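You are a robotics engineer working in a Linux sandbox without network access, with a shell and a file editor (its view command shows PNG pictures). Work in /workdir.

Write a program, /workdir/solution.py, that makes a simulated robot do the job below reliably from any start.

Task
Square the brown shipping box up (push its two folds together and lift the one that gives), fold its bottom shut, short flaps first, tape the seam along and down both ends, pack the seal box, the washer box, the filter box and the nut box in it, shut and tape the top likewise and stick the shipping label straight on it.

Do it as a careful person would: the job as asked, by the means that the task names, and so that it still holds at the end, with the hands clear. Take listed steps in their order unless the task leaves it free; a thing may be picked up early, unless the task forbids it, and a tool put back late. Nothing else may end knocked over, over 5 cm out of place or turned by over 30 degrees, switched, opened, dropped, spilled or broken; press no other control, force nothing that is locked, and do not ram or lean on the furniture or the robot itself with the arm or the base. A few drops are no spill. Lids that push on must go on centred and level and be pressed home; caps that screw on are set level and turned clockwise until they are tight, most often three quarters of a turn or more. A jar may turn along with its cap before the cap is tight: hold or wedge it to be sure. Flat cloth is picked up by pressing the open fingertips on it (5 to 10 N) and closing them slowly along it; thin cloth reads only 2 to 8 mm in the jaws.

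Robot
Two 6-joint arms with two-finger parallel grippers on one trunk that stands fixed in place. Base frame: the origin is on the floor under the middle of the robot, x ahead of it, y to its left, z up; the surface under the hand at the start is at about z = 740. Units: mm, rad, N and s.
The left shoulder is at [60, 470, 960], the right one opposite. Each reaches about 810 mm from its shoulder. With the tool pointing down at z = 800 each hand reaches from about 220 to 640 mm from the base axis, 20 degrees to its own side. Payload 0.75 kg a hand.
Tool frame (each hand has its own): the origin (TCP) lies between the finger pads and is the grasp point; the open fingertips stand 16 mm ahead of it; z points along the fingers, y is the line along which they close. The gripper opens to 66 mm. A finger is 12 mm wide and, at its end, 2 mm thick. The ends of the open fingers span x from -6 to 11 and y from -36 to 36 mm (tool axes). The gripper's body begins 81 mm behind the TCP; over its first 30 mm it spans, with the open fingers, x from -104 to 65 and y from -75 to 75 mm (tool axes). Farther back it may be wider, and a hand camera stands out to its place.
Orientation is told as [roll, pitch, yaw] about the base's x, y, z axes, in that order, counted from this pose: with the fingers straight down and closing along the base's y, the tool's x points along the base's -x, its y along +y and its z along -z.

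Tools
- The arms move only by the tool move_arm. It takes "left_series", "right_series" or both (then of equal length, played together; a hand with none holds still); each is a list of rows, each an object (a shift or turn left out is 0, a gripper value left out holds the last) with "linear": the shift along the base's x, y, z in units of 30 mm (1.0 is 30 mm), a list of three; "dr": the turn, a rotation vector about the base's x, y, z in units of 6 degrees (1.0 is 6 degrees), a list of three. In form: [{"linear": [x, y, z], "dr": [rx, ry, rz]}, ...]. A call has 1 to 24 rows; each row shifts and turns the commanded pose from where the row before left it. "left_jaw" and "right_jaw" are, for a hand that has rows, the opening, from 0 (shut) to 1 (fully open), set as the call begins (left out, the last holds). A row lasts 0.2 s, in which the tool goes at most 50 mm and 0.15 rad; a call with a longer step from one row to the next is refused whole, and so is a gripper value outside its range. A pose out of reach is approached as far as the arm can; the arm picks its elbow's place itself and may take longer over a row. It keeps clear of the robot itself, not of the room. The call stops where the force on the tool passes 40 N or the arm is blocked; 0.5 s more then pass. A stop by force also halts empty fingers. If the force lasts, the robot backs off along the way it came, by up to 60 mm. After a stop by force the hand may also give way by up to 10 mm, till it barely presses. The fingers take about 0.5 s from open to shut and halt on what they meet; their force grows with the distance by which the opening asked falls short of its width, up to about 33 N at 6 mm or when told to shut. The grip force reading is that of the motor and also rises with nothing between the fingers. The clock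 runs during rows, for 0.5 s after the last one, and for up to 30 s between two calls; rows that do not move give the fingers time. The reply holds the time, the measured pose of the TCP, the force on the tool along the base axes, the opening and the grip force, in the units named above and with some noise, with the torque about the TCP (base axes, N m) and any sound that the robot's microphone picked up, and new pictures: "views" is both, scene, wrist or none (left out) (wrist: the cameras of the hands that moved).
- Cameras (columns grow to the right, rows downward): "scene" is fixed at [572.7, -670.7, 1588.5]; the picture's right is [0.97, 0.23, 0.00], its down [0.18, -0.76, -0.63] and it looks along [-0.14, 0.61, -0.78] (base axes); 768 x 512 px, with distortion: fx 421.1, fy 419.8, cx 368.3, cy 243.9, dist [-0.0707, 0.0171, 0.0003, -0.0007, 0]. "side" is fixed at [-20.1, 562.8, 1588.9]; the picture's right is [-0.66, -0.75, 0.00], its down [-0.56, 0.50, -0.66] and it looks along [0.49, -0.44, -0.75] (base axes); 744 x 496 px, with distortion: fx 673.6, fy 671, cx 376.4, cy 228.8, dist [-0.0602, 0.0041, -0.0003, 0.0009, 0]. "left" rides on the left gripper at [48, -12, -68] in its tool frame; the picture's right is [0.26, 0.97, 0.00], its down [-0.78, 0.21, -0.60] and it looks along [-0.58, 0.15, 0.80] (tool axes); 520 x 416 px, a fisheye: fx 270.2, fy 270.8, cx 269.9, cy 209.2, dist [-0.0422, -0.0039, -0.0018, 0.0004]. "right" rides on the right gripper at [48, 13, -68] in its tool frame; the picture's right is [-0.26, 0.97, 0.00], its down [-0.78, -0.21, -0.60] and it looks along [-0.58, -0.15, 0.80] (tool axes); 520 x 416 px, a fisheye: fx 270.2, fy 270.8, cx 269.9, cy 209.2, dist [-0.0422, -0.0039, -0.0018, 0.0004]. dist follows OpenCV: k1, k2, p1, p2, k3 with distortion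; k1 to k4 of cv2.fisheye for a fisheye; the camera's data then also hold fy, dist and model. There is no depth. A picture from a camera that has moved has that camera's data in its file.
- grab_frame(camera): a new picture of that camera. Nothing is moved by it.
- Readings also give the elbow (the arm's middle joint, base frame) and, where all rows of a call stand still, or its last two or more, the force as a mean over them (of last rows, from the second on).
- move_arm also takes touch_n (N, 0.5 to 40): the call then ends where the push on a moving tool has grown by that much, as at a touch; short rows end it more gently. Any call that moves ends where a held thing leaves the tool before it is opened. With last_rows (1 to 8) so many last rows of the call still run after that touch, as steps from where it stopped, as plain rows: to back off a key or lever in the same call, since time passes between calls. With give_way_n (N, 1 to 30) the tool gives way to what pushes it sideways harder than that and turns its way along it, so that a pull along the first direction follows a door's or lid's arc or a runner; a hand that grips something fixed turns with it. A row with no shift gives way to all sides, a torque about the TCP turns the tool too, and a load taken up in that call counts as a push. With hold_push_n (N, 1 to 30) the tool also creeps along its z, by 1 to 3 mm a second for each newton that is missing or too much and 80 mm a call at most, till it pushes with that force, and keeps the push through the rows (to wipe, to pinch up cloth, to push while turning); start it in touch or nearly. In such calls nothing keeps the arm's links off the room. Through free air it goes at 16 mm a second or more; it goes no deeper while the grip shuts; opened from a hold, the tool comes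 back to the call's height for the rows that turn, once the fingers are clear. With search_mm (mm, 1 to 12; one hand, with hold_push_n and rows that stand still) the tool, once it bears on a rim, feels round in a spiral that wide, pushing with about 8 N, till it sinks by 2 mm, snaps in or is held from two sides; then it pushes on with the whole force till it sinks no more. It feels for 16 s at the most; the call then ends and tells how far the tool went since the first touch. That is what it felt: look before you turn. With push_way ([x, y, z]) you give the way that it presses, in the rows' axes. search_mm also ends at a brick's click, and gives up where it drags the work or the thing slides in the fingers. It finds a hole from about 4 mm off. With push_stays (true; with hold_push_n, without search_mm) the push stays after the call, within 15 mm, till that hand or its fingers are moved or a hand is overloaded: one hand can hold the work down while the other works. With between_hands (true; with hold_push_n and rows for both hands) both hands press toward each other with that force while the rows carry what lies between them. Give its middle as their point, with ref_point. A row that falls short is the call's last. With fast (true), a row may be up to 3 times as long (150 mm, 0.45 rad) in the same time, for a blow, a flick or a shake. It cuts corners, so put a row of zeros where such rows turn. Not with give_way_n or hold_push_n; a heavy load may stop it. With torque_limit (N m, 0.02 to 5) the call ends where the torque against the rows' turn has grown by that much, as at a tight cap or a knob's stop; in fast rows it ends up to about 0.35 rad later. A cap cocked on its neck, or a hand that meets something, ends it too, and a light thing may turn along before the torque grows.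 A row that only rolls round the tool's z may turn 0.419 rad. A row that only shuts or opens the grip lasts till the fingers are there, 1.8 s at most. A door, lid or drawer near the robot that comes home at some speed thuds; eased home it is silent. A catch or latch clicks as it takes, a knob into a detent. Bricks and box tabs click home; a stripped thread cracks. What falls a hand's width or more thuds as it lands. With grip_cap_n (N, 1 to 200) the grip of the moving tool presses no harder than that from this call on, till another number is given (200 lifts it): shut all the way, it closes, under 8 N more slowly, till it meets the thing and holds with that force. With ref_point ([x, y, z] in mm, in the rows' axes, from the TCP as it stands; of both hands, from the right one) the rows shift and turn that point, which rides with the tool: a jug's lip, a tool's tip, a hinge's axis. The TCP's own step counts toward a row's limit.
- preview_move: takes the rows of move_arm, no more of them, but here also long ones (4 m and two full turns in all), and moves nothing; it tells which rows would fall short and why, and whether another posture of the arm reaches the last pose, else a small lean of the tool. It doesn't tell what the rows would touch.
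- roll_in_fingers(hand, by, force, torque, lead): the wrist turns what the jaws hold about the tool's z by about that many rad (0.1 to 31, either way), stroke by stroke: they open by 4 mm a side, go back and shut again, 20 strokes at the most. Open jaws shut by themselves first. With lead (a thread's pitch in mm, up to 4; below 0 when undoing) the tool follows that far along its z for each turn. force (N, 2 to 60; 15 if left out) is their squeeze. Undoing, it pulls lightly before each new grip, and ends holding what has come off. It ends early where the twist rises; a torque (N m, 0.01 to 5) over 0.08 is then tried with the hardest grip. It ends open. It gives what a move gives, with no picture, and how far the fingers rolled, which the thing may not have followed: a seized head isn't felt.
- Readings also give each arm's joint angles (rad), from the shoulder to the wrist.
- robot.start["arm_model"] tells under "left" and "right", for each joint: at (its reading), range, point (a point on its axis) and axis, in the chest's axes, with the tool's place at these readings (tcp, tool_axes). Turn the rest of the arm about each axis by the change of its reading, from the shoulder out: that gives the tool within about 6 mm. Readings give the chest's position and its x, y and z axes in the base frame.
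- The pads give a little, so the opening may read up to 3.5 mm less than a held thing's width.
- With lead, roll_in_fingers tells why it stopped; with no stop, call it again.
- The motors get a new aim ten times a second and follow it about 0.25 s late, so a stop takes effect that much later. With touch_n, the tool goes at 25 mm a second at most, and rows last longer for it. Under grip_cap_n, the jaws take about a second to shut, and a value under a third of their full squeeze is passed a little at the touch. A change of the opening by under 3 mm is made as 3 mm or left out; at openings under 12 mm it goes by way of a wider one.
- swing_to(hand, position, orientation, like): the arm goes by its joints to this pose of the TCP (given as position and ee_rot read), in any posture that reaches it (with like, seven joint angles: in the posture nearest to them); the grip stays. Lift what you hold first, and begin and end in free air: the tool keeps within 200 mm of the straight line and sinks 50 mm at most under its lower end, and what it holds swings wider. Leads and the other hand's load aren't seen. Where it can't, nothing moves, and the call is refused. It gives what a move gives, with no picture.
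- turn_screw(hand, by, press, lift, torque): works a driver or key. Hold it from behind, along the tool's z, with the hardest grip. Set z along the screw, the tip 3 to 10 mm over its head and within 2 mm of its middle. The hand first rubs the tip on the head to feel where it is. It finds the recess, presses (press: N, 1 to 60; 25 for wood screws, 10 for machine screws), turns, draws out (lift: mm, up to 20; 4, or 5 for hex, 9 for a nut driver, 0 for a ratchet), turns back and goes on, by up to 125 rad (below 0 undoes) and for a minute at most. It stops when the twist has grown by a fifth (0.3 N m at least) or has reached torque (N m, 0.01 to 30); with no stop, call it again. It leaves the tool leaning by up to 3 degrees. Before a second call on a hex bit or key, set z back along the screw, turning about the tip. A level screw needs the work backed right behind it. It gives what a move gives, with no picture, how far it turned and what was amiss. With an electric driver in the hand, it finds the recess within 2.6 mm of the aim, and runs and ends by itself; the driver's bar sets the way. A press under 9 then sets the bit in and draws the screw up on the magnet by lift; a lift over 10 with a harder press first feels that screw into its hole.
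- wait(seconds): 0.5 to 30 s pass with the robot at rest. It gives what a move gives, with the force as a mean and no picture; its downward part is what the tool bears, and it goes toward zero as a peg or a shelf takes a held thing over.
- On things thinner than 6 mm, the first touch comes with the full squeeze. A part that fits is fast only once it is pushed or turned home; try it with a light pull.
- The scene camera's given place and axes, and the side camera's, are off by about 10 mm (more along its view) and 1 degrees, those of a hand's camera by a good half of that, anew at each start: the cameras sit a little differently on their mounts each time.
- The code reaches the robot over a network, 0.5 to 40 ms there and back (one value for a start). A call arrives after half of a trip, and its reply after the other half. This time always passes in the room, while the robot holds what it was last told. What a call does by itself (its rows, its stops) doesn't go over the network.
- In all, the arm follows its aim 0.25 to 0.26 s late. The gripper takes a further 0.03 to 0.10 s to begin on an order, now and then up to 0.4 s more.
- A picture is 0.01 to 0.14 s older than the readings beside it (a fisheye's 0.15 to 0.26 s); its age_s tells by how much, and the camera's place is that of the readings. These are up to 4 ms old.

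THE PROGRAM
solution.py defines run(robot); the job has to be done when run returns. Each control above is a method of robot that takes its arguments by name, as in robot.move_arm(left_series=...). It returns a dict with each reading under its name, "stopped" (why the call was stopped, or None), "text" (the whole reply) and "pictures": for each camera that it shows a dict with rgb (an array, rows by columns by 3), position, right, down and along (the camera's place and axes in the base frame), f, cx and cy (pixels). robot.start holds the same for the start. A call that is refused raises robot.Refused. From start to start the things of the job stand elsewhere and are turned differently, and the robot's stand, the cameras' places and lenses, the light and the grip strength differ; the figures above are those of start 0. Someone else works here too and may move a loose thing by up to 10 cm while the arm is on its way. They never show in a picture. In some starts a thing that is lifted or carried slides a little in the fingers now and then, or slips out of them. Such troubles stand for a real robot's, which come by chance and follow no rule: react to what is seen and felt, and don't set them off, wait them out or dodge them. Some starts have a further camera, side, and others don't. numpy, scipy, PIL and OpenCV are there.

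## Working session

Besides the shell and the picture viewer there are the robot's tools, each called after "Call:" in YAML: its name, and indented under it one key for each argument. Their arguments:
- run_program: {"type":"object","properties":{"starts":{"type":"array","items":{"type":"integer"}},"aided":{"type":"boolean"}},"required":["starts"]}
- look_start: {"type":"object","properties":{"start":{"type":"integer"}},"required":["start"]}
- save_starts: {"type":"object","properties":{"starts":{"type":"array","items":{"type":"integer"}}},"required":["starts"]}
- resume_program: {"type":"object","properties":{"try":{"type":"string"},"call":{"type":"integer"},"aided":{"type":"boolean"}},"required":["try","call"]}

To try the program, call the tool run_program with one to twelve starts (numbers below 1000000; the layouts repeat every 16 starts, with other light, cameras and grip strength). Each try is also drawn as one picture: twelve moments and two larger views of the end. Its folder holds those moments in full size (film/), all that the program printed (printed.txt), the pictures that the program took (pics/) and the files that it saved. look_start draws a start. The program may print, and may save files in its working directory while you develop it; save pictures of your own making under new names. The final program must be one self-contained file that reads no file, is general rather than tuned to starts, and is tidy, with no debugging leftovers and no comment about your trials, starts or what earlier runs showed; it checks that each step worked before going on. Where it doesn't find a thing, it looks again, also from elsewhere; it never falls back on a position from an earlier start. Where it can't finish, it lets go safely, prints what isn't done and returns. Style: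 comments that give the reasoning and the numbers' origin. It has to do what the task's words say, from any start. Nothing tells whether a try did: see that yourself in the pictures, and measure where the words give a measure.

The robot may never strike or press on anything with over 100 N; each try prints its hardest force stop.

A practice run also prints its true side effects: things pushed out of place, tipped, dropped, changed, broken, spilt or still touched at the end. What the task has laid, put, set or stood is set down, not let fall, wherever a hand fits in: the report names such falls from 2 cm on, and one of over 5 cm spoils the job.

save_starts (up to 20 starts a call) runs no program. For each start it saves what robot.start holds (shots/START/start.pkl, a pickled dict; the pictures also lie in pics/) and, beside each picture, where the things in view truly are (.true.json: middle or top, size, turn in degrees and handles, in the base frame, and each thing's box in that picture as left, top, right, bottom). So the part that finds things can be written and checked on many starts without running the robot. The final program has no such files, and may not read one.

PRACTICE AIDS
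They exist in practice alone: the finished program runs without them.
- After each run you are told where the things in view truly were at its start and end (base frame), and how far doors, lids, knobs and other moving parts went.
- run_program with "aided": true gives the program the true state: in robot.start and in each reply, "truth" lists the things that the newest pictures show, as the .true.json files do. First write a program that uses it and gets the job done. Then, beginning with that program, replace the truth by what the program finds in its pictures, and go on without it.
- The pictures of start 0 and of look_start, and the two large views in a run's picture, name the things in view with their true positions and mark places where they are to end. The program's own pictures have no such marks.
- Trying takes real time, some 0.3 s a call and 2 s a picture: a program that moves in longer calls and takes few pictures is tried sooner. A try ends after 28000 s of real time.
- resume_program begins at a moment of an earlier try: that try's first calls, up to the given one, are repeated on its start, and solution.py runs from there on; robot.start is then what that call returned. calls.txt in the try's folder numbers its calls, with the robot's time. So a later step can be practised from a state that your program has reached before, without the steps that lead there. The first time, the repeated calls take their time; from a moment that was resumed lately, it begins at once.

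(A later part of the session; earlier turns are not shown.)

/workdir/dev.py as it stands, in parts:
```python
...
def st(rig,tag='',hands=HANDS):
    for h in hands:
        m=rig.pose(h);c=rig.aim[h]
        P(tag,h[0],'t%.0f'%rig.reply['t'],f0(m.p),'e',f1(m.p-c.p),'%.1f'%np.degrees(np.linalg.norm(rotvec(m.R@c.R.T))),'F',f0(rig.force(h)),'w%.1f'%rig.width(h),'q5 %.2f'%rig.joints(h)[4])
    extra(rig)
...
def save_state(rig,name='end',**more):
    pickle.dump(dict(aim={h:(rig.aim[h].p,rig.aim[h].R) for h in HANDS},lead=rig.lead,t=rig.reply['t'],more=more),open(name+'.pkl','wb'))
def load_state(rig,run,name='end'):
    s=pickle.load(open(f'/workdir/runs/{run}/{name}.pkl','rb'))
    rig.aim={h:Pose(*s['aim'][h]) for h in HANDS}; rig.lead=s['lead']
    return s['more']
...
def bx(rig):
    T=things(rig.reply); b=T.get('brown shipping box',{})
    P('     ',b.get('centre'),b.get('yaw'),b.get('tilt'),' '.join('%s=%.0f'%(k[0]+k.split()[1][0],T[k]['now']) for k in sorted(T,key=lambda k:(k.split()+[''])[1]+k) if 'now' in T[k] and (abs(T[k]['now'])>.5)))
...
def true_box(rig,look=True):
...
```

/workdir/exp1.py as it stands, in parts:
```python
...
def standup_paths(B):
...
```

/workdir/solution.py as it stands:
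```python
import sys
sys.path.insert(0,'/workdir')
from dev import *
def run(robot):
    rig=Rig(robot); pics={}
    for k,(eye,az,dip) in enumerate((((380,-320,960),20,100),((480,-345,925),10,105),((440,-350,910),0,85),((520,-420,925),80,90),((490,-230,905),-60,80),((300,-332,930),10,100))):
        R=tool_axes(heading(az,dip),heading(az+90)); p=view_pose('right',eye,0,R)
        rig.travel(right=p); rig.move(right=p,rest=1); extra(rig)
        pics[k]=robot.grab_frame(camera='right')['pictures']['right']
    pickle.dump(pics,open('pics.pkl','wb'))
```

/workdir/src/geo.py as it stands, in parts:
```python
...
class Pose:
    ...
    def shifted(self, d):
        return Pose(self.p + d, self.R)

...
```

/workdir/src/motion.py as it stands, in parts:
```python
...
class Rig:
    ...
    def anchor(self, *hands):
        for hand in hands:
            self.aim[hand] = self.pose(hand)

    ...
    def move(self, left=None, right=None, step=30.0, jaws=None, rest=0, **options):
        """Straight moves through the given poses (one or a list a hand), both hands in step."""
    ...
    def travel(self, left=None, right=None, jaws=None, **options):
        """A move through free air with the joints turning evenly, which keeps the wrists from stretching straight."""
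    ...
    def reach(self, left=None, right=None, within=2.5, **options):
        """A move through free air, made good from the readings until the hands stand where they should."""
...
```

```bash
cd /workdir && ls && cat src/geo.py && cat src/motion.py
```

```text
__pycache__
dev.py
exp1.py
last
pics
py
runs
shots
solution.py
src
start0
tmp
tools.py
import numpy as np
import cv2
from scipy.spatial.transform import Rotation

X, Y, Z = np.eye(3)
TOOL_DOWN = np.diag([-1.0, 1.0, -1.0])


def vec(*values):
    return np.array(values, float)


def unit(v):
    v = np.asarray(v, float)
    return v / np.linalg.norm(v)


def turn(axis, degrees):
    return Rotation.from_rotvec(unit(axis) * np.radians(degrees)).as_matrix()


def rotvec(R):
    return Rotation.from_matrix(R).as_rotvec()


def from_rotvec(v):
    return Rotation.from_rotvec(v).as_matrix()


def tool_axes(z, y):
    """Tool orientation whose fingers point along z and close as nearly along y as they can."""
    z = unit(z)
    y = unit(np.asarray(y, float) - z * (np.asarray(y, float) @ z))
    return np.column_stack([np.cross(y, z), y, z])


def heading(azimuth, dip=0.0):
    """Unit vector at an azimuth from x and a dip below the horizontal, in degrees."""
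    a, d = np.radians(azimuth), np.radians(dip)
    return vec(np.cos(a) * np.cos(d), np.sin(a) * np.cos(d), -np.sin(d))


class Pose:
    def __init__(self, p=(0, 0, 0), R=None):
        self.p = np.array(p, float)
        self.R = np.eye(3) if R is None else np.array(R, float)

    def __matmul__(self, other):
        if isinstance(other, Pose):
            return Pose(self.R @ other.p + self.p, self.R @ other.R)
        return np.asarray(other, float) @ self.R.T + self.p

    def inv(self):
        return Pose(-self.R.T @ self.p, self.R.T)

    def shifted(self, d):
        return Pose(self.p + d, self.R)

    def turned(self, R, about):
        return Pose(about + R @ (self.p - about), R @ self.R)

    def towards(self, other, s):
        return Pose(self.p + s * (other.p - self.p), from_rotvec(s * rotvec(other.R @ self.R.T)) @ self.R)


class Camera:
    def __init__(self, pic):
        self.rgb = pic.get('rgb')
        R = np.column_stack([pic['right'], pic['down'], pic['along']]).astype(float)
        self.pose = Pose(pic['position'], Rotation.from_matrix(R).as_matrix())
        self.f = vec(pic['f'], pic.get('fy', pic['f']))
        self.c = vec(pic['cx'], pic['cy'])
        self.k = np.array(pic.get('dist', [0] * 5), float)
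        self.fisheye = pic.get('model') == 'fisheye'

    def project(self, points, pose=None):
        pose = pose or self.pose
        q = (np.asarray(points, float) - pose.p) @ pose.R
        k = self.k
        if self.fisheye:
            r = np.hypot(q[..., 0], q[..., 1]) + 1e-9
            t = np.minimum(np.arctan2(r, q[..., 2]), 1.6)
            t2 = t * t
            d = q[..., :2] * (t * (1 + t2 * (k[0] + t2 * (k[1] + t2 * (k[2] + t2 * k[3])))) / r)[..., None]
        else:
            n = np.clip(q[..., :2] / np.maximum(q[..., 2:], 1e-3), -1.6, 1.6)
            x, y = n[..., 0], n[..., 1]
            r2 = x * x + y * y
            g = 1 + r2 * (k[0] + r2 * (k[1] + r2 * k[4]))
            d = np.stack([x * g + 2 * k[2] * x * y + k[3] * (r2 + 2 * x * x),
                          y * g + k[2] * (r2 + 2 * y * y) + 2 * k[3] * x * y], -1)
        return d * self.f + self.c

    def rays(self, pixels, pose=None):
        px = np.asarray(pixels, float).reshape(-1, 1, 2)
        K = np.array([[self.f[0], 0, self.c[0]], [0, self.f[1], self.c[1]], [0, 0, 1]])
        n = (cv2.fisheye.undistortPoints(px, K, self.k[:4]) if self.fisheye
             else cv2.undistortPoints(px, K, self.k)).reshape(-1, 2)
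        d = np.column_stack([n, np.ones(len(n))]) @ (pose or self.pose).R.T
        return d / np.linalg.norm(d, axis=1, keepdims=True)

    def on_level(self, pixels, z):
        d = self.rays(pixels)
        return self.pose.p + d * ((z - self.pose.p[2]) / d[:, 2])[:, None]

    def resample(self, points):
        uv = self.project(points).astype(np.float32)
        return cv2.remap(self.rgb, uv[..., 0], uv[..., 1], cv2.INTER_LINEAR)


UPPER_ARM, ELBOW_KINK, FOREARM, HAND = 305.94, np.arctan2(60, 300), 300.0, 199.7
SHOULDER = {'left': vec(60, 470, 960), 'right': vec(60, -470, 960)}
SIDE = {'left': 1.0, 'right': -1.0}


def joints_for(hand, pose, bent=1):
    """The six joint angles of a pose (elbow up, wrist bent down for 1, up for -1), and the reach to spare."""
    w = pose.p - HAND * pose.R[:, 2] - SHOULDER[hand]
    az = np.arctan2(w[1], w[0])
    r, d = np.hypot(w[0], w[1]), np.linalg.norm(w)
    bend = np.arccos(np.clip((d * d - UPPER_ARM ** 2 - FOREARM ** 2) / (2 * UPPER_ARM * FOREARM), -1, 1))
    upper = np.arctan2(r, w[2]) - np.arctan2(FOREARM * np.sin(bend), UPPER_ARM + FOREARM * np.cos(bend))
    M = (from_rotvec(Z * az) @ from_rotvec(Y * (upper + bend))).T @ pose.R
    s = -SIDE[hand]
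    q = vec(s * az, upper - ELBOW_KINK, bend + ELBOW_KINK, s * np.arctan2(bent * M[1, 2], bent * M[0, 2]),
            bent * np.arccos(np.clip(M[2, 2], -1, 1)), s * np.arctan2(bent * M[2, 1], -bent * M[2, 0]))
    return q, UPPER_ARM + FOREARM - d


def wrap(a):
    return (a + np.pi) % (2 * np.pi) - np.pi


def forward(hand, q):
    """Tool pose of six joint angles, with the joints' axes and a point on each."""
    s = -SIDE[hand]
    R1 = from_rotvec(Z * s * q[0])
    elbow = SHOULDER[hand] + R1 @ from_rotvec(Y * (q[1] + ELBOW_KINK)) @ (Z * UPPER_ARM)
    R3 = R1 @ from_rotvec(Y * (q[1] + q[2]))
    wrist = elbow + R3[:, 2] * FOREARM
    R4 = R3 @ from_rotvec(Z * s * q[3])
    R = R4 @ from_rotvec(Y * q[4]) @ from_rotvec(Z * s * q[5])
    axes = np.array([Z * s, R1[:, 1], R1[:, 1], R3[:, 2] * s, R4[:, 1], R[:, 2] * s])
    points = np.array([SHOULDER[hand], SHOULDER[hand], elbow, wrist, wrist, wrist])
    return Pose(wrist + HAND * R[:, 2], R), axes, points


def jacobian(hand, q):
    """Columns: the TCP's shift (m) and turn (rad) for each joint."""
    pose, axes, points = forward(hand, q)
    return np.vstack([np.cross(axes, pose.p - points).T / 1000, axes.T])


JOINT_LOW, JOINT_HIGH = vec(-3.05, -1.815, 0.035, -3.05, -1.83, -3.05), vec(3.05, 1.222, 3.107, 3.05, 2.2, 3.05)
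from geo import *

HANDS = ('left', 'right')
# How far each joint trails its command through friction (rad).
PLAY = vec(0.004, 0.010, 0.010, 0.003, 0.004, 0.003)


def tip_pose(point, R, local=(3, 0, 16)):
    return Pose(np.asarray(point, float) - R @ vec(*local), R)


class Rig:
    def __init__(self, robot):
        self.robot = robot
        self.reply = robot.start
        self.aim = {h: self.pose(h) for h in HANDS}
        self.lead = {h: np.zeros(6) for h in HANDS}

    def pose(self, hand):
        R = Rotation.from_euler('xyz', self.reply[hand + '_ee_rot']).as_matrix() @ TOOL_DOWN
        return Pose(self.reply[hand + '_position'], R)

    def force(self, hand):
        return vec(*self.reply[hand + '_force'])

    def width(self, hand):
        return self.reply[hand + '_gripper_width']

    def joints(self, hand):
        return np.delete(self.reply[hand + '_joint angles'], 2)

    def solve(self, hand, pose):
        return joints_for(hand, pose, np.sign(self.joints(hand)[4]))[0]

    def anchor(self, *hands):
        for hand in hands:
            self.aim[hand] = self.pose(hand)

    def _rows(self, hand, path):
        def command(pose, q, lead):
            shift = jacobian(hand, q) @ (PLAY * lead)
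            return Pose(pose.p + 1000 * shift[:3], from_rotvec(shift[3:]) @ pose.R)

        q, lead = self.solve(hand, self.aim[hand]), self.lead[hand]
        at, rows = command(self.aim[hand], q, lead), []
        for pose in path:
            q_next = self.solve(hand, pose)
            lead, q = np.clip(lead + wrap(q_next - q) / 0.003, -1, 1), q_next
            to = command(pose, q, lead)
            step, spin = to.p - at.p, rotvec(to.R @ at.R.T)
            step *= min(1, 49.5 / (np.linalg.norm(step) + 1e-9))
            spin *= min(1, 0.149 / (np.linalg.norm(spin) + 1e-9))
            rows.append({'linear': (step / 30).tolist(), 'dr': (np.degrees(spin) / 6).tolist()})
            at = Pose(at.p + step, from_rotvec(spin) @ at.R)
        self.aim[hand], self.lead[hand] = path[-1], lead
        return rows

    def play(self, paths, jaws=None, **options):
        """Runs lists of poses, one a row; returns why the robot stopped early, or None."""
        count = max(len(p) for p in paths.values())
        paths = {h: list(p) + [p[-1]] * (count - len(p)) for h, p in paths.items()}
        for first in range(0, count, 24):
            args = dict(options)
            for hand, path in paths.items():
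                args[hand + '_series'] = self._rows(hand, path[first:first + 24])
                if jaws and hand in jaws:
                    args[hand + '_jaw'] = float(np.clip(jaws[hand] / 66, 0, 1))
            self.reply = self.robot.move_arm(**args)
            short = [key + ': ' + str(self.reply[key]) for key in self.reply if ' hand ' in key and 'reach' in key]
            if self.reply['stopped'] or short:
                for hand in paths:
                    if self.reply['stopped']:
                        self.lead[hand] = np.zeros(6)
                    if self.reply['stopped'] or any(text.startswith(hand) for text in short):
                        self.anchor(hand)
                return self.reply['stopped'] or short[0]
        return None

    def move(self, left=None, right=None, step=30.0, jaws=None, rest=0, **options):
        """Straight moves through the given poses (one or a list a hand), both hands in step."""
        ways = {h: ([w] if isinstance(w, Pose) else list(w)) for h, w in zip(HANDS, (left, right)) if w is not None}
        for h in (jaws or {}):
            ways.setdefault(h, [self.aim[h]])
        paths = {h: [] for h in ways}
        at = {h: self.aim[h] for h in ways}
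        for k in range(max(len(w) for w in ways.values())):
            to = {h: w[min(k, len(w) - 1)] for h, w in ways.items()}
            n = max(max(np.linalg.norm(to[h].p - at[h].p) / step,
                        np.linalg.norm(rotvec(to[h].R @ at[h].R.T)) / min(0.12, step / 150)) for h in ways)
            n = max(1, int(np.ceil(n - 1e-6)))
            for h in ways:
                paths[h] += [at[h].towards(to[h], (i + 1) / n) for i in range(n)]
            at = to
        for h in ways:
            paths[h] += [at[h]] * rest
        return self.play(paths, jaws, **options)

    def travel(self, left=None, right=None, jaws=None, **options):
        """A move through free air with the joints turning evenly, which keeps the wrists from stretching straight."""
        ways = {h: ([w] if isinstance(w, Pose) else list(w)) for h, w in zip(HANDS, (left, right)) if w is not None}
        paths = {}
        for hand, way in ways.items():
            q = [self.solve(hand, pose) for pose in [self.aim[hand]] + way]
            path = []
            for a, b in zip(q, q[1:]):
                fine = [forward(hand, a + (b - a) * s)[0] for s in np.linspace(0, 1, 9)]
                need = max(max(np.linalg.norm(v.p - u.p) / 42, np.linalg.norm(rotvec(v.R @ u.R.T)) / 0.13)
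                           for u, v in zip(fine, fine[1:]))
                n = max(1, int(np.ceil(max(8 * need, np.abs(b - a).max() / 0.2))))
                path += [forward(hand, a + (b - a) * (i + 1) / n)[0] for i in range(n)]
            paths[hand] = path
        return self.play(paths, jaws, **options)

    def swing(self, hand, pose, bent):
        """Goes by the joints into the posture with the wrist bent the given way, which rows cannot change."""
        like = np.insert(joints_for(hand, pose, bent)[0], 2, 0.0)
        angles = Rotation.from_matrix(pose.R @ TOOL_DOWN).as_euler('xyz')
        self.reply = self.robot.swing_to(hand=hand, position=pose.p.tolist(), orientation=angles.tolist(),
                                         like=like.tolist())
        self.aim[hand], self.lead[hand] = pose, np.zeros(6)
        return self.reply['stopped']

    def reach(self, left=None, right=None, within=2.5, **options):
        """A move through free air, made good from the readings until the hands stand where they should."""
        goals = {h: (w if isinstance(w, Pose) else w[-1]) for h, w in zip(HANDS, (left, right)) if w is not None}
        stop = self.move(left, right, **options)
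        for _ in range(3):
            self.anchor(*goals)
            off = {h: g for h, g in goals.items() if np.linalg.norm(self.pose(h).p - g.p) > within
                   or np.linalg.norm(rotvec(self.pose(h).R @ g.R.T)) > within / 100}
            if stop or not off:
                break
            stop = self.move(**off, step=10)
        self.anchor(*goals)
        return stop

    def look(self, name):
        return Camera(self.robot.grab_frame(camera=name)['pictures'][name])
```

```bash
cd /workdir && cat src/boxwork.py && cat exp1.py && cat dev.py && cat tools.py && cat runs/021_start4/solution.py
```

```text
from motion import *

# The box: half sizes over the walls, flap length, and the hinges' places from its middle (mm).
HALF_L, HALF_W, HALF_H, FLAP, BOARD = 113.5, 78.5, 52.75, 76.0, 3.5
TABLE = 740.0
SPOT, SPOT_YAW = vec(420, -20), -56.0


def hand_axes(azimuth, dip, roll=0.0):
    return tool_axes(heading(azimuth, dip), heading(azimuth + 90)) @ turn(Z, roll)


def touching(point, normal, R, width=0.0):
    """Tool pose whose fingertips, `width` apart, just touch the plane through `point` with this outward normal."""
    reach = 6 * abs(R[:, 0] @ normal) + (2 + width / 2) * abs(R[:, 1] @ normal)
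    return tip_pose(point + normal * reach, R, (2, 0, 16))


def clamp_pose(box, side, spot, across, prefer, squeeze, flip=1):
    """Open fingertips on an end wall: at `spot` and lined up along `across` (box axes), leaning towards `prefer`."""
    out, y = box.R[:, 0] * side, box.R @ across
    lean = np.cross(y, out)
    angle = np.clip(np.arctan2(prefer @ lean, -prefer @ out), -0.8, 0.8)
    R = tool_axes(-out * np.cos(angle) + lean * np.sin(angle), y * flip)
    return touching(box @ vec(side * (HALF_L - squeeze), *spot), out, R)


def flap_pose(top, out, hinge, along, angle, radius, R, sink=0.0):
    """Fingertips on the outer face of a flap folded inward by `angle`; `out` and `hinge` are in the top's axes."""
    a = np.radians(angle)
    normal = np.cos(a) * out + np.sin(a) * Z
    point = hinge + along + radius * (np.cos(a) * Z - np.sin(a) * out) + (BOARD / 2 - sink) * normal
    return touching(top @ point, top.R @ normal, R)
from dev import *
PREF={'left':heading(-88,22),'right':heading(92,22)}
def standup_paths(B):
    end=Pose([*SPOT,TABLE+127],turn(Z,SPOT_YAW+90)@np.column_stack([Y,X,-Z]))
    yaw0=np.degrees(np.arctan2(B.R[1,0],B.R[0,0]))
    boxes=[B,B.shifted(15*Z)]
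    for s in np.linspace(0,1,10)[1:]:
        R=turn(Z,s*(SPOT_YAW+180-yaw0))@B.R@turn(X,90*s)
        z=TABLE+15+127*abs(R[2,2])+78.5*abs(R[2,1])
        p=B.p+(end.p-B.p)*min(1,1.5*s); boxes.append(Pose([p[0],p[1],z],R))
    boxes.append(boxes[-1].shifted(-17*Z))
    pose=lambda h,b,sq:clamp_pose(b,SIDE[h],(25,-12),Z,PREF[h],sq,SIDE[h])
    return boxes,pose
def short_paths(T):
    ways={}
    al=np.degrees(np.arctan2(T.R[1,0],T.R[0,0]))
    for h in HANDS:
        o=-SIDE[h]*X; way=[]
        for a in (-25,0,15,30,45,60,75,90,105,120,134):
            R=hand_axes(al,np.interp(a,[0,90],[58,66])) if h=='left' else hand_axes(al+np.interp(a,[30,100],[160,178]),np.interp(a,[0,100],[50,62]))
            way.append(flap_pose(T,o,111.75*o-5.75*Z,0,a,np.interp(a,[45,134],[52,30]),R))
        ways[h]=way
    return ways
def long_paths(T):
    ways={}
    al=np.degrees(np.arctan2(T.R[1,0],T.R[0,0]))
    for h in HANDS:
        o=SIDE[h]*Y; R=hand_axes(al-20,56) if h=='left' else hand_axes(al+98,58)
        ways[h]=[flap_pose(T,o,76.75*o-1.75*Z,0,a,np.interp(a,[30,90],[52,42]),R) for a in (-25,0,15,30,45,60,75,90)]
    return ways
if __name__=='__main__':
    B=Pose([465,45,818.5],np.column_stack([Y,Z,X]))
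    boxes,pose=standup_paths(B)
    for h in HANDS: print(check(h,[pose(h,b,10) for b in boxes]), f1(pose(h,B,0).R[:,0]))
    print(boxes[-1].R)
    for z in (919.75,845.5):
        T=Pose([*SPOT,z],turn(Z,SPOT_YAW))
        for f in (short_paths,long_paths):
            for h,w in f(T).items(): print(z,f.__name__,check(h,w))
import sys, pickle, os, builtins
sys.path.insert(0,'/workdir/src')
from motion import *
np.set_printoptions(precision=1,suppress=True,linewidth=200)
_log=open('log.txt','a') if os.path.exists('.link') else sys.stdout
def P(*a): builtins.print(*a,file=_log,flush=True)
def f1(v): return '['+' '.join('%.1f'%x for x in v)+']'
def f0(v): return '['+' '.join('%.0f'%x for x in v)+']'
def st(rig,tag='',hands=HANDS):
    for h in hands:
        m=rig.pose(h);c=rig.aim[h]
        P(tag,h[0],'t%.0f'%rig.reply['t'],f0(m.p),'e',f1(m.p-c.p),'%.1f'%np.degrees(np.linalg.norm(rotvec(m.R@c.R.T))),'F',f0(rig.force(h)),'w%.1f'%rig.width(h),'q5 %.2f'%rig.joints(h)[4])
    extra(rig)
def extra(rig):
    skip=('t:','left_','right_','chest','right joints','left joints')
    for l in rig.reply['text'].split('\n'):
        if not l.startswith(skip): P('   >>',l[:200])
def things(r): return {t['name'].replace('brown shipping box ',''):t for t in r.get('truth',[])}
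def boxst(r,tag=''):
    T=things(r)
    nm=lambda k:(k[0]+'W' if k.endswith('wall') else k[0]+k.split()[1][0])
    s=' '.join('%s=%.0f'%(nm(k),T[k]['now']) for k in sorted(T,key=lambda k:nm(k)[1] if 'now' in T[k] else '') if 'now' in T[k])
    b=T.get('brown shipping box',{})
    P('   BOX',tag,b.get('centre'),b.get('yaw'),b.get('tilt'),s)
def save_state(rig,name='end',**more):
    pickle.dump(dict(aim={h:(rig.aim[h].p,rig.aim[h].R) for h in HANDS},lead=rig.lead,t=rig.reply['t'],more=more),open(name+'.pkl','wb'))
def load_state(rig,run,name='end'):
    s=pickle.load(open(f'/workdir/runs/{run}/{name}.pkl','rb'))
    rig.aim={h:Pose(*s['aim'][h]) for h in HANDS}; rig.lead=s['lead']
    return s['more']
def spat(az,dip,sgn,w=66):
    z=heading(az,dip); up=heading(az,dip-90)
    return tool_axes(z,sgn*up), vec(2,-sgn*(w/2+1),16)
def boxpts(x0,x1,y0,y1,z0,z1): return [(x,y,z) for x in (x0,(x0+x1)/2,x1) for y in (y0,(y0+y1)/2,y1) for z in (z0,z1)]
BODY=np.array(boxpts(-20,20,-75,75,-107,-81)+boxpts(-32,22,-28,28,-140,-107)+boxpts(-30,30,-30,30,-230,-140)+boxpts(-30,30,-30,30,-200,-170)+boxpts(-110,-55,-25,25,-145,-98)+boxpts(42,66,-25,25,-92,-66),float)
def feas(hand,pose,bent=1):
    q,sp=joints_for(hand,pose,bent)
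    W=pose@BODY
    plat=np.min(np.maximum(W[:,0]-170,W[:,2]-833))
    return 'q '+' '.join('%.2f'%v for v in q)+' lim %.2f spare %.0f plat %.0f low %.0f'%(min((q-JOINT_LOW).min(),(JOINT_HIGH-q).min()),sp,plat,W[:,2].min()-740)
def rep(rig,tag,loc={}):
    P(tag,' '.join('%s %s F%s'%(h[0].upper(),f1(rig.pose(h)@loc[h]),f0(rig.force(h))) for h in loc)); extra(rig); bx(rig)
def bx(rig):
    T=things(rig.reply); b=T.get('brown shipping box',{})
    P('     ',b.get('centre'),b.get('yaw'),b.get('tilt'),' '.join('%s=%.0f'%(k[0]+k.split()[1][0],T[k]['now']) for k in sorted(T,key=lambda k:(k.split()+[''])[1]+k) if 'now' in T[k] and (abs(T[k]['now'])>.5)))
CAM={h:Pose([48,-12.5*SIDE[h],-68],Rotation.from_matrix(np.column_stack([[0.26*SIDE[h],0.966,0],[-0.776,0.207*SIDE[h],-0.596],[-0.576,0.154*SIDE[h],0.803]])).as_matrix()) for h in HANDS}
def view_pose(hand,eye,target,R):
    """tool of orientation R placed so that its camera is at eye"""
    return Pose(np.asarray(eye,float)-R@CAM[hand].p,R)
from boxwork import *
def true_box(rig,look=True):
    if look:
        rig.robot.grab_frame(camera='side'); rig.robot.grab_frame(camera='scene'); rig.reply=rig.robot.wait(seconds=0.5)
    T=things(rig.reply); T['front wall']=T.get('brown shipping box')
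    m={'front wall':(0,-76.75,0),'back wall':(0,76.75,0),'left wall':(111.75,0,0),'right wall':(-111.75,0,0)}
    for w,(x,y,h) in {'front':(0,-76.75,51),'back':(0,76.75,51),'left':(111.75,0,47),'right':(-111.75,0,47)}.items():
        for e,s in (('top',1),('bottom',-1)):
            t=T.get(f'{w} {e} flap')
            if t:
                a=np.radians(t['now']); o=unit([x,y,0]); m[f'{w} {e} flap']=vec(x,y,s*h)+38*(np.cos(a)*s*Z-np.sin(a)*o)
    ks=[k for k in m if T.get(k)]
    A=np.array([m[k] for k in ks],float); Bp=np.array([T[k]['centre'] for k in ks],float)
    R=Rotation.align_vectors(Bp-Bp.mean(0),A-A.mean(0))[0].as_matrix()
    B=Pose(Bp.mean(0)-R@A.mean(0),R)
    P('   truebox',f1(B.p),'L',np.round(R[:,0],2).tolist(),'H',np.round(R[:,2],2).tolist(),'n',len(ks),'res %.1f'%np.abs(B@A-Bp).max())
    return B
def true_top(B):
    d=B.R[:,0]*np.sign(-B.R[1,0]); return Pose(B.p+HALF_H*Z,turn(Z,np.degrees(np.arctan2(d[1],d[0]))))
def check(hand,path,bent=1):
    Q=[joints_for(hand,p,bent) for p in path]; q=np.array([a for a,b in Q]); W=np.vstack([p@BODY for p in path])
    return '%s spare %.0f q3 %.2f..%.2f q4 %.2f..%.2f q5 %.2f..%.2f plat %.0f low %.0f'%(hand,min(b for a,b in Q),q[:,3].min(),q[:,3].max(),q[:,4].min(),q[:,4].max(),q[:,5].min(),q[:,5].max(),np.maximum(W[:,0]-170,W[:,2]-833).min(),W[:,2].min())
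import json,pickle,sys
import numpy as np, cv2
def load(n): return pickle.load(open(f'/workdir/shots/{n}/start.pkl','rb'))
def truth(n):
    out={}
    import glob
    for f in glob.glob(f'/workdir/shots/{n}/pics/*.true.json'):
        for t in json.load(open(f))['things']: out.setdefault(t['name'],t)
    return out
def montage(ims,cols,scale=1.0):
    h=max(i.shape[0] for i in ims); w=max(i.shape[1] for i in ims)
    rows=(len(ims)+cols-1)//cols
    M=np.zeros((rows*h,cols*w,3),np.uint8)
    for k,i in enumerate(ims):
        M[(k//cols)*h:(k//cols)*h+i.shape[0],(k%cols)*w:(k%cols)*w+i.shape[1]]=i
    if scale!=1: M=cv2.resize(M,None,fx=scale,fy=scale,interpolation=cv2.INTER_AREA if scale<1 else cv2.INTER_CUBIC)
    return M
def save(p,rgb): cv2.imwrite(p,rgb[...,::-1])
def rd(p): return cv2.imread(p)[...,::-1].copy()
def label(im,t):
    im=im.copy(); cv2.putText(im,str(t),(4,16),0,0.55,(0,0,0),3); cv2.putText(im,str(t),(4,16),0,0.55,(255,255,0),1); return im
sys.path.insert(0,'/workdir/src')
from geo import *
def plane_view(cam,o,u,v,w,h,s):
    """o: top-left, u: right dir, v: down dir, s px/mm"""
    a,b=np.meshgrid(np.arange(int(w*s))/s,np.arange(int(h*s))/s)
    return cam.resample(np.asarray(o,float)+a[...,None]*np.asarray(u,float)+b[...,None]*np.asarray(v,float))
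def grid(im,s,x0,y0,sx=1,sy=1,d=20):
    im=im.copy(); o=im.copy()
    for k in range(0,int(im.shape[1]/s)+1,d):
        cv2.line(o,(int(k*s),0),(int(k*s),im.shape[0]),(0,255,255),1); cv2.putText(im,str(x0+sx*k),(int(k*s)+2,12),0,0.4,(255,255,0),1); cv2.putText(o,str(x0+sx*k),(int(k*s)+2,12),0,0.4,(255,255,0),1)
    for k in range(0,int(im.shape[0]/s)+1,d):
        cv2.line(o,(0,int(k*s)),(im.shape[1],int(k*s)),(0,255,255),1); cv2.putText(im,str(y0+sy*k),(2,int(k*s)+12),0,0.4,(255,255,0),1); cv2.putText(o,str(y0+sy*k),(2,int(k*s)+12),0,0.4,(255,255,0),1)
    return cv2.addWeighted(im,0.7,o,0.3,0)
def gamma(im,g=0.6): return (255*(im/255.)**g).astype(np.uint8)
import sys
sys.path.insert(0,'/workdir')
from dev import *
def run(robot):
    rig=Rig(robot)
    def frame():
        b=things(rig.reply)['brown shipping box']; return Pose([b['centre'][0],b['centre'][1],0],turn(Z,b['yaw']+90)), b['yaw']+90
    R0=tool_axes(heading(-50,62),heading(40)); l0=vec(3,0,16)
    rig.travel(left=tip_pose([400,-15,800],R0,l0))
    rig.move(left=tip_pose([400,-15,715],R0,l0),step=6,touch_n=8)
    rig.move(left=rig.aim['left'].shifted(-4*Z),step=4)
    rig.move(left=rig.aim['left'].shifted(vec(52,-5,0)),step=8)
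    rig.move(left=rig.aim['left'].shifted(60*Z)); rig.anchor('left')
    robot.grab_frame(camera='side'); rig.move(left=rig.aim['left'].shifted(10*Z)); rep(rig,'free',{'left':l0})
    F,a0=frame()
    RL,lL=spat(a0-15,49,1,0); lL=vec(2,-2,16); RR,lR=spat(a0+95,58,1)
    tl=lambda: rig.pose('left')@lL
    tr=lambda: rig.pose('right')@lR
    L={'left':lL}; Rr={'right':lR}; B={**L,**Rr}
    PL=lambda *p: tip_pose(F@vec(*p),RL,lL)
    PR=lambda *p: tip_pose(F@vec(*p),RR,lR)
    rig.travel(left=PL(-138,-10,850),right=PR(-70,-272,850),jaws={'left':0})
    rig.reach(left=PL(-138,-10,765),right=PR(-70,-272,765))
    rig.move(left=PL(-138,-10,715),step=4,touch_n=8); zl=tl()[2]; rep(rig,'touch',B)
    rig.anchor('left')
    rig.move(right=PR(-70,-272,715),step=4,touch_n=8); zr=tr()[2]
    rig.anchor('right')
    rig.reach(left=PL(-138,-10,zl+12),right=PR(-70,-272,zr+12));
    for x in (-132,-125):
        rig.reach(left=PL(x,-10,zl+5),within=1.5,step=5); rep(rig,'fwd',L)
    rig.move(left=rig.aim['left'].shifted(vec(2,0,-11)),step=4); rep(rig,'press',L)
    F,a0=frame()
    for y in (-266,-257):
        rig.reach(right=PR(-70,y,zr+3),within=1.5,step=5); rep(rig,'in',Rr)
    def arc(th,closed=False):
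        a=np.radians(th); r=np.interp(th,[0,30,80],[145,144,138]); x=np.interp(th,[10,60],[-70,-40])
        R,l=spat(a0+95,np.interp(th,[10,50],[58,47]),1)
        if closed: l=vec(2,-2,16); r=125
        return tip_pose(F@vec(x,-110-r*np.cos(a)-3*np.sin(a),zr+2+r*np.sin(a)-3*np.cos(a)*(th>90)),R,l)
    def go(a,b,c=False): rig.move(right=[arc(t,c) for t in np.linspace(a,b,int(abs(a-b)/8)+2)[1:]],step=12); rep(rig,'to %d'%b,Rr)
    go(0,30); go(30,60); go(60,90)
    robot.grab_frame(camera='side')
    save_state(rig,'up',zl=zl,zr=zr,F=(F.p,F.R),a0=a0)
    go(90,110)
    rig.reply=robot.wait(seconds=25)
    rig.move(right=arc(90)); rig.move(right=rig.aim['right'].shifted(vec(0,-110,30)),step=12); rep(rig,'out',Rr)
    rig.move(right=arc(35,True).shifted(vec(0,-40,30)),jaws={'right':0}); rig.move(right=arc(35,True))
    go(35,130,True); go(130,40,True)
    go(40,130,True); rig.reply=robot.wait(seconds=20); go(130,40,True)
    robot.grab_frame(camera='side');robot.grab_frame(camera='scene')
    save_state(rig,zl=zl,zr=zr,F=(F.p,F.R),a0=a0)
```

```bash
cd /workdir && tail -5 runs/021_start4/calls.txt | cut -c1-200; cat last; cat py
cat > solution.py <<'E'
import sys
sys.path.insert(0,'/workdir')
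from exp1 import *
def run(robot):
    rig=Rig(robot); load_state(rig,'021_start4')
    rig.move(left=rig.aim['left'].shifted(vec(-15,0,25)),step=10); rig.anchor(*HANDS)
    rig.move(left=rig.aim['left'].shifted(vec(-20,120,120)),right=rig.aim['right'].shifted(vec(0,-30,100)))
    B=true_box(rig); bx(rig)
    boxes,pose=standup_paths(B)
    both=lambda b,sq:{h:pose(h,b,sq) for h in HANDS}
    rig.travel(**{h:pose(h,B,-50).shifted(60*Z) for h in HANDS},jaws={'left':50,'right':50})
    rig.reach(**both(B,-15)); st(rig,'near')
    rig.move(**both(B,12),step=5,rest=2); st(rig,'squeeze'); bx(rig)
    rig.move(**{h:[pose(h,b,12) for b in boxes[1:6]] for h in HANDS},step=20); st(rig,'half'); true_box(rig); bx(rig)
    rig.move(**{h:[pose(h,b,12) for b in boxes[6:-1]] for h in HANDS},step=20); st(rig,'up'); true_box(rig); bx(rig)
    rig.move(**both(boxes[-1],12),step=8,rest=2); st(rig,'down')
    rig.move(**both(boxes[-1],-30),step=8); st(rig,'off')
    B=true_box(rig); bx(rig)
    save_state(rig,'stood')
E
```

```text
40 87.1 s move_arm
41 107.6 s wait
42 112.9 s move_arm
43 113.0 s grab_frame
44 113.0 s grab_frame
#!/bin/bash
# newest run dir(s)
cd /workdir/runs; n=$(ls | tail -1 | cut -d_ -f1); for d in ${n}_*; do echo "== $d  ($(wc -l < $d/calls.txt) calls)"; cat $d/log.txt 2>/dev/null | cut -c1-${W:-200} | tail -${1:-200}; done
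#!/bin/bash
cd /workdir; PYTHONPATH=/workdir:/workdir/src:$PYTHONPATH exec python3 "$@"
```

Call:
resume_program:
  try: "021_start4"
  call: 44
  aided: true

```text
start 4: the program ran to its end; ended at 138 s after 23 calls; force stops 0; side effects: ct carton left bottom is still touched; picture: runs/023_start4/film.png
truly, at the start (base frame, mm): brown shipping box middle [410.0, 50.0, 742.0], turned -90.0 degrees; seal box middle [631.0, 421.0, 764.0], turned 150.0 degrees; brown shipping box inside top [365.0, 50.0, 818.0], turned -90.0 degrees; washer box middle [579.0, 336.0, 766.0], turned 145.0 degrees; filter box middle [521.0, 489.0, 763.0], turned 147.0 degrees; nut box middle [468.0, 405.0, 765.0], turned 151.0 degrees; shipping label middle [450.0, -450.0, 821.0], turned -90.0 degrees; brown shipping box back bottom flap middle [321.0, -100.0, 751.0], turned to 0.0 degrees (shut 90.0, open 0.0); brown shipping box back wall middle [410.0, -100.0, 751.0], turned to 178.0 degrees (shut 90.0, open 0.0); brown shipping box front bottom flap middle [321.0, 50.0, 742.0], turned to 0.0 degrees (shut 90.0, open 0.0); brown shipping box left bottom flap middle [325.0, 85.0, 748.0], turned to 0.0 degrees (shut 90.0, open 0.0); brown shipping box back top flap middle [499.0, -100.0, 751.0], turned to 0.0 degrees (shut 90.0, open 0.0); brown shipping box left wall middle [410.0, 85.0, 748.0], turned to 2.0 degrees (shut 90.0, open 0.0); brown shipping box front top flap middle [499.0, 50.0, 742.0], turned to 0.0 degrees (shut 90.0, open 0.0); brown shipping box left top flap middle [495.0, 85.0, 748.0], turned to 0.0 degrees (shut 90.0, open 0.0); red tape gun middle [410.0, -315.0, 775.0], turned 0.0 degrees
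truly, at the end (base frame, mm): brown shipping box middle [446.0, 141.0, 742.0], turned -88.0 degrees; seal box middle [631.0, 421.0, 764.0], turned 150.0 degrees; brown shipping box inside top [401.0, 139.0, 818.0], turned -88.0 degrees; washer box middle [579.0, 336.0, 766.0], turned 145.0 degrees; filter box middle [521.0, 489.0, 763.0], turned 147.0 degrees; nut box middle [468.0, 405.0, 765.0], turned 151.0 degrees; shipping label middle [450.0, -450.0, 821.0], turned -90.0 degrees; brown shipping box back bottom flap middle [361.0, 32.0, 852.0], turned to 1.3 degrees (shut 90.0, open 0.0); brown shipping box left bottom flap middle [358.0, 196.0, 799.0], turned to 0.1 degrees (shut 90.0, open 0.0); brown shipping box back wall middle [450.0, 36.0, 853.0], turned to 134.4 degrees (shut 90.0, open 0.0); brown shipping box left wall middle [443.0, 199.0, 799.0], turned to 45.6 degrees (shut 90.0, open 0.0); brown shipping box right top flap middle [537.0, -20.0, 796.0], turned to -0.0 degrees (shut 90.0, open 0.0); brown shipping box front bottom flap middle [357.0, 137.0, 743.0], turned to 1.3 degrees (shut 90.0, open 0.0); brown shipping box right wall middle [453.0, -23.0, 796.0], turned to 45.6 degrees (shut 90.0, open 0.0); brown shipping box back top flap middle [539.0, 40.0, 853.0], turned to 0.0 degrees (shut 90.0, open 0.0); brown shipping box right bottom flap middle [368.0, -26.0, 796.0], turned to 0.8 degrees (shut 90.0, open 0.0)
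truly, parts that move: brown shipping box back bottom flap turns from 90 (shut) to 0 (open) degrees: 0 at the start, -0.9 to 1.5 on the way, 1.3 at the end; brown shipping box back wall turns from 90 (shut) to 0 (open) degrees: 178 at the start, 50.3 to 178 on the way, 134.4 at the end; brown shipping box front bottom flap turns from 90 (shut) to 0 (open) degrees: 0 at the start, -1.2 to 1.3 on the way, 1.3 at the end; brown shipping box left bottom flap turns from 90 (shut) to 0 (open) degrees: 0 at the start, 0 to 0.2 on the way, 0.1 at the end; brown shipping box back top flap turns from 90 (shut) to 0 (open) degrees: 0 at the start, 0 to 0 on the way, 0 at the end; brown shipping box left wall turns from 90 (shut) to 0 (open) degrees: 2 at the start, 2 to 129.7 on the way, 45.6 at the end; brown shipping box front top flap turns from 90 (shut) to 0 (open) degrees: 0 at the start, 0 to 0.5 on the way, 0.4 at the end; brown shipping box left top flap turns from 90 (shut) to 0 (open) degrees: 0 at the start, 0 to 0 on the way, -0 at the end
```

```bash
cd /workdir && ./last
```

```text
== 023_start4  (67 calls)
   truebox [472.2 46.0 818.5] L [0.03, 1.0, 0.04] H [1.0, -0.03, 0.01] n 8 res 5.9
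      [473.0, 54.0, 742.0] -92.0 0 bb=-1 rb=1 bw=96 lw=84
near l t125 [464 191 856] e [0.0 0.0 0.0] 0.0 F [-8 2 2] w49.8 q5 1.15
near r t125 [456 -100 847] e [0.0 0.0 0.0] 0.0 F [8 4 -6] w49.9 q5 0.97
squeeze l t127 [469 167 856] e [6.0 4.3 1.2] 1.0 F [-7 4 3] w49.8 q5 1.10
squeeze r t127 [462 -77 846] e [5.5 -4.9 -1.0] 1.1 F [-8 -7 3] w49.9 q5 0.94
      [475.0, 80.0, 753.0] -90.0 6 bb=-1 rb=1 bw=116 lw=64
half l t129 [422 119 930] e [1.4 0.7 -3.2] 1.1 F [8 -2 -4] w49.8 q5 1.03
half r t129 [479 -108 924] e [2.5 2.7 1.5] 1.1 F [-11 -4 2] w49.9 q5 1.52
   truebox [472.8 65.5 812.5] L [0.01, 0.99, 0.11] H [1.0, -0.01, -0.01] n 10 res 18.8
      [473.0, 93.0, 742.0] -89.0 0 bb=-1 rb=1 bw=110 lw=70
up l t133 [386 97 900] e [2.6 0.8 0.7] 1.4 F [2 -1 3] w49.6 q5 1.27
up r t133 [503 -108 885] e [0.8 1.5 -5.0] 2.0 F [8 3 -8] w49.9 q5 1.35
   truebox [448.6 81.5 793.2] L [-0.01, 0.97, 0.24] H [1.0, 0.02, -0.03] n 10 res 37.3
      [447.0, 137.0, 742.0] -87.0 0 bb=2 fb=1 rb=1 bw=134 lw=46
down l t136 [386 96 885] e [1.9 -0.3 3.1] 1.2 F [-6 3 5] w49.7 q5 1.29
down r t136 [503 -107 875] e [0.8 1.7 1.5] 1.9 F [-8 -3 6] w49.9 q5 1.35
off l t137 [362 131 885] e [1.8 -0.1 1.8] 1.4 F [6 -3 -5] w49.8 q5 1.34
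off r t137 [525 -142 872] e [-0.0 2.4 -0.3] 1.7 F [-9 -2 4] w49.9 q5 1.40
   truebox [447.4 84.9 792.8] L [-0.0, 0.97, 0.24] H [1.0, 0.01, -0.03] n 10 res 37.7
      [446.0, 141.0, 742.0] -88.0 0 bb=1 fb=1 rb=1 bw=134 lw=46
```

```bash
cd /workdir && ls runs/023_start4/film runs/023_start4/pics; cat runs/023_start4/calls.txt | tail -24
```

```text
runs/023_start4/film:
00_0s.png
01_13s.png
02_23s.png
03_34s.png
04_65s.png
05_76s.png
06_82s.png
07_108s.png
08_116s.png
09_129s.png
10_133s.png
11_138s.png

runs/023_start4/pics:
058_scene.json
058_scene.png
061_side.json
061_side.png
062_scene.json
062_scene.png
072_side.json
072_side.png
073_scene.json
073_scene.png
076_side.json
076_side.png
077_scene.json
077_scene.png
081_side.json
081_side.png
082_scene.json
082_scene.png
44 113.0 s grab_frame
45 114.2 s move_arm
46 115.9 s move_arm
47 115.9 s grab_frame
48 116.0 s grab_frame
49 117.0 s wait
50 122.3 s move_arm
51 123.5 s move_arm
52 124.2 s move_arm
53 124.9 s move_arm
54 127.1 s move_arm
55 129.4 s move_arm
56 129.4 s grab_frame
57 129.4 s grab_frame
58 130.5 s wait
59 133.0 s move_arm
60 133.0 s grab_frame
61 133.1 s grab_frame
62 134.1 s wait
63 135.6 s move_arm
64 137.4 s move_arm
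65 137.4 s grab_frame
66 137.4 s grab_frame
67 138.5 s wait
```

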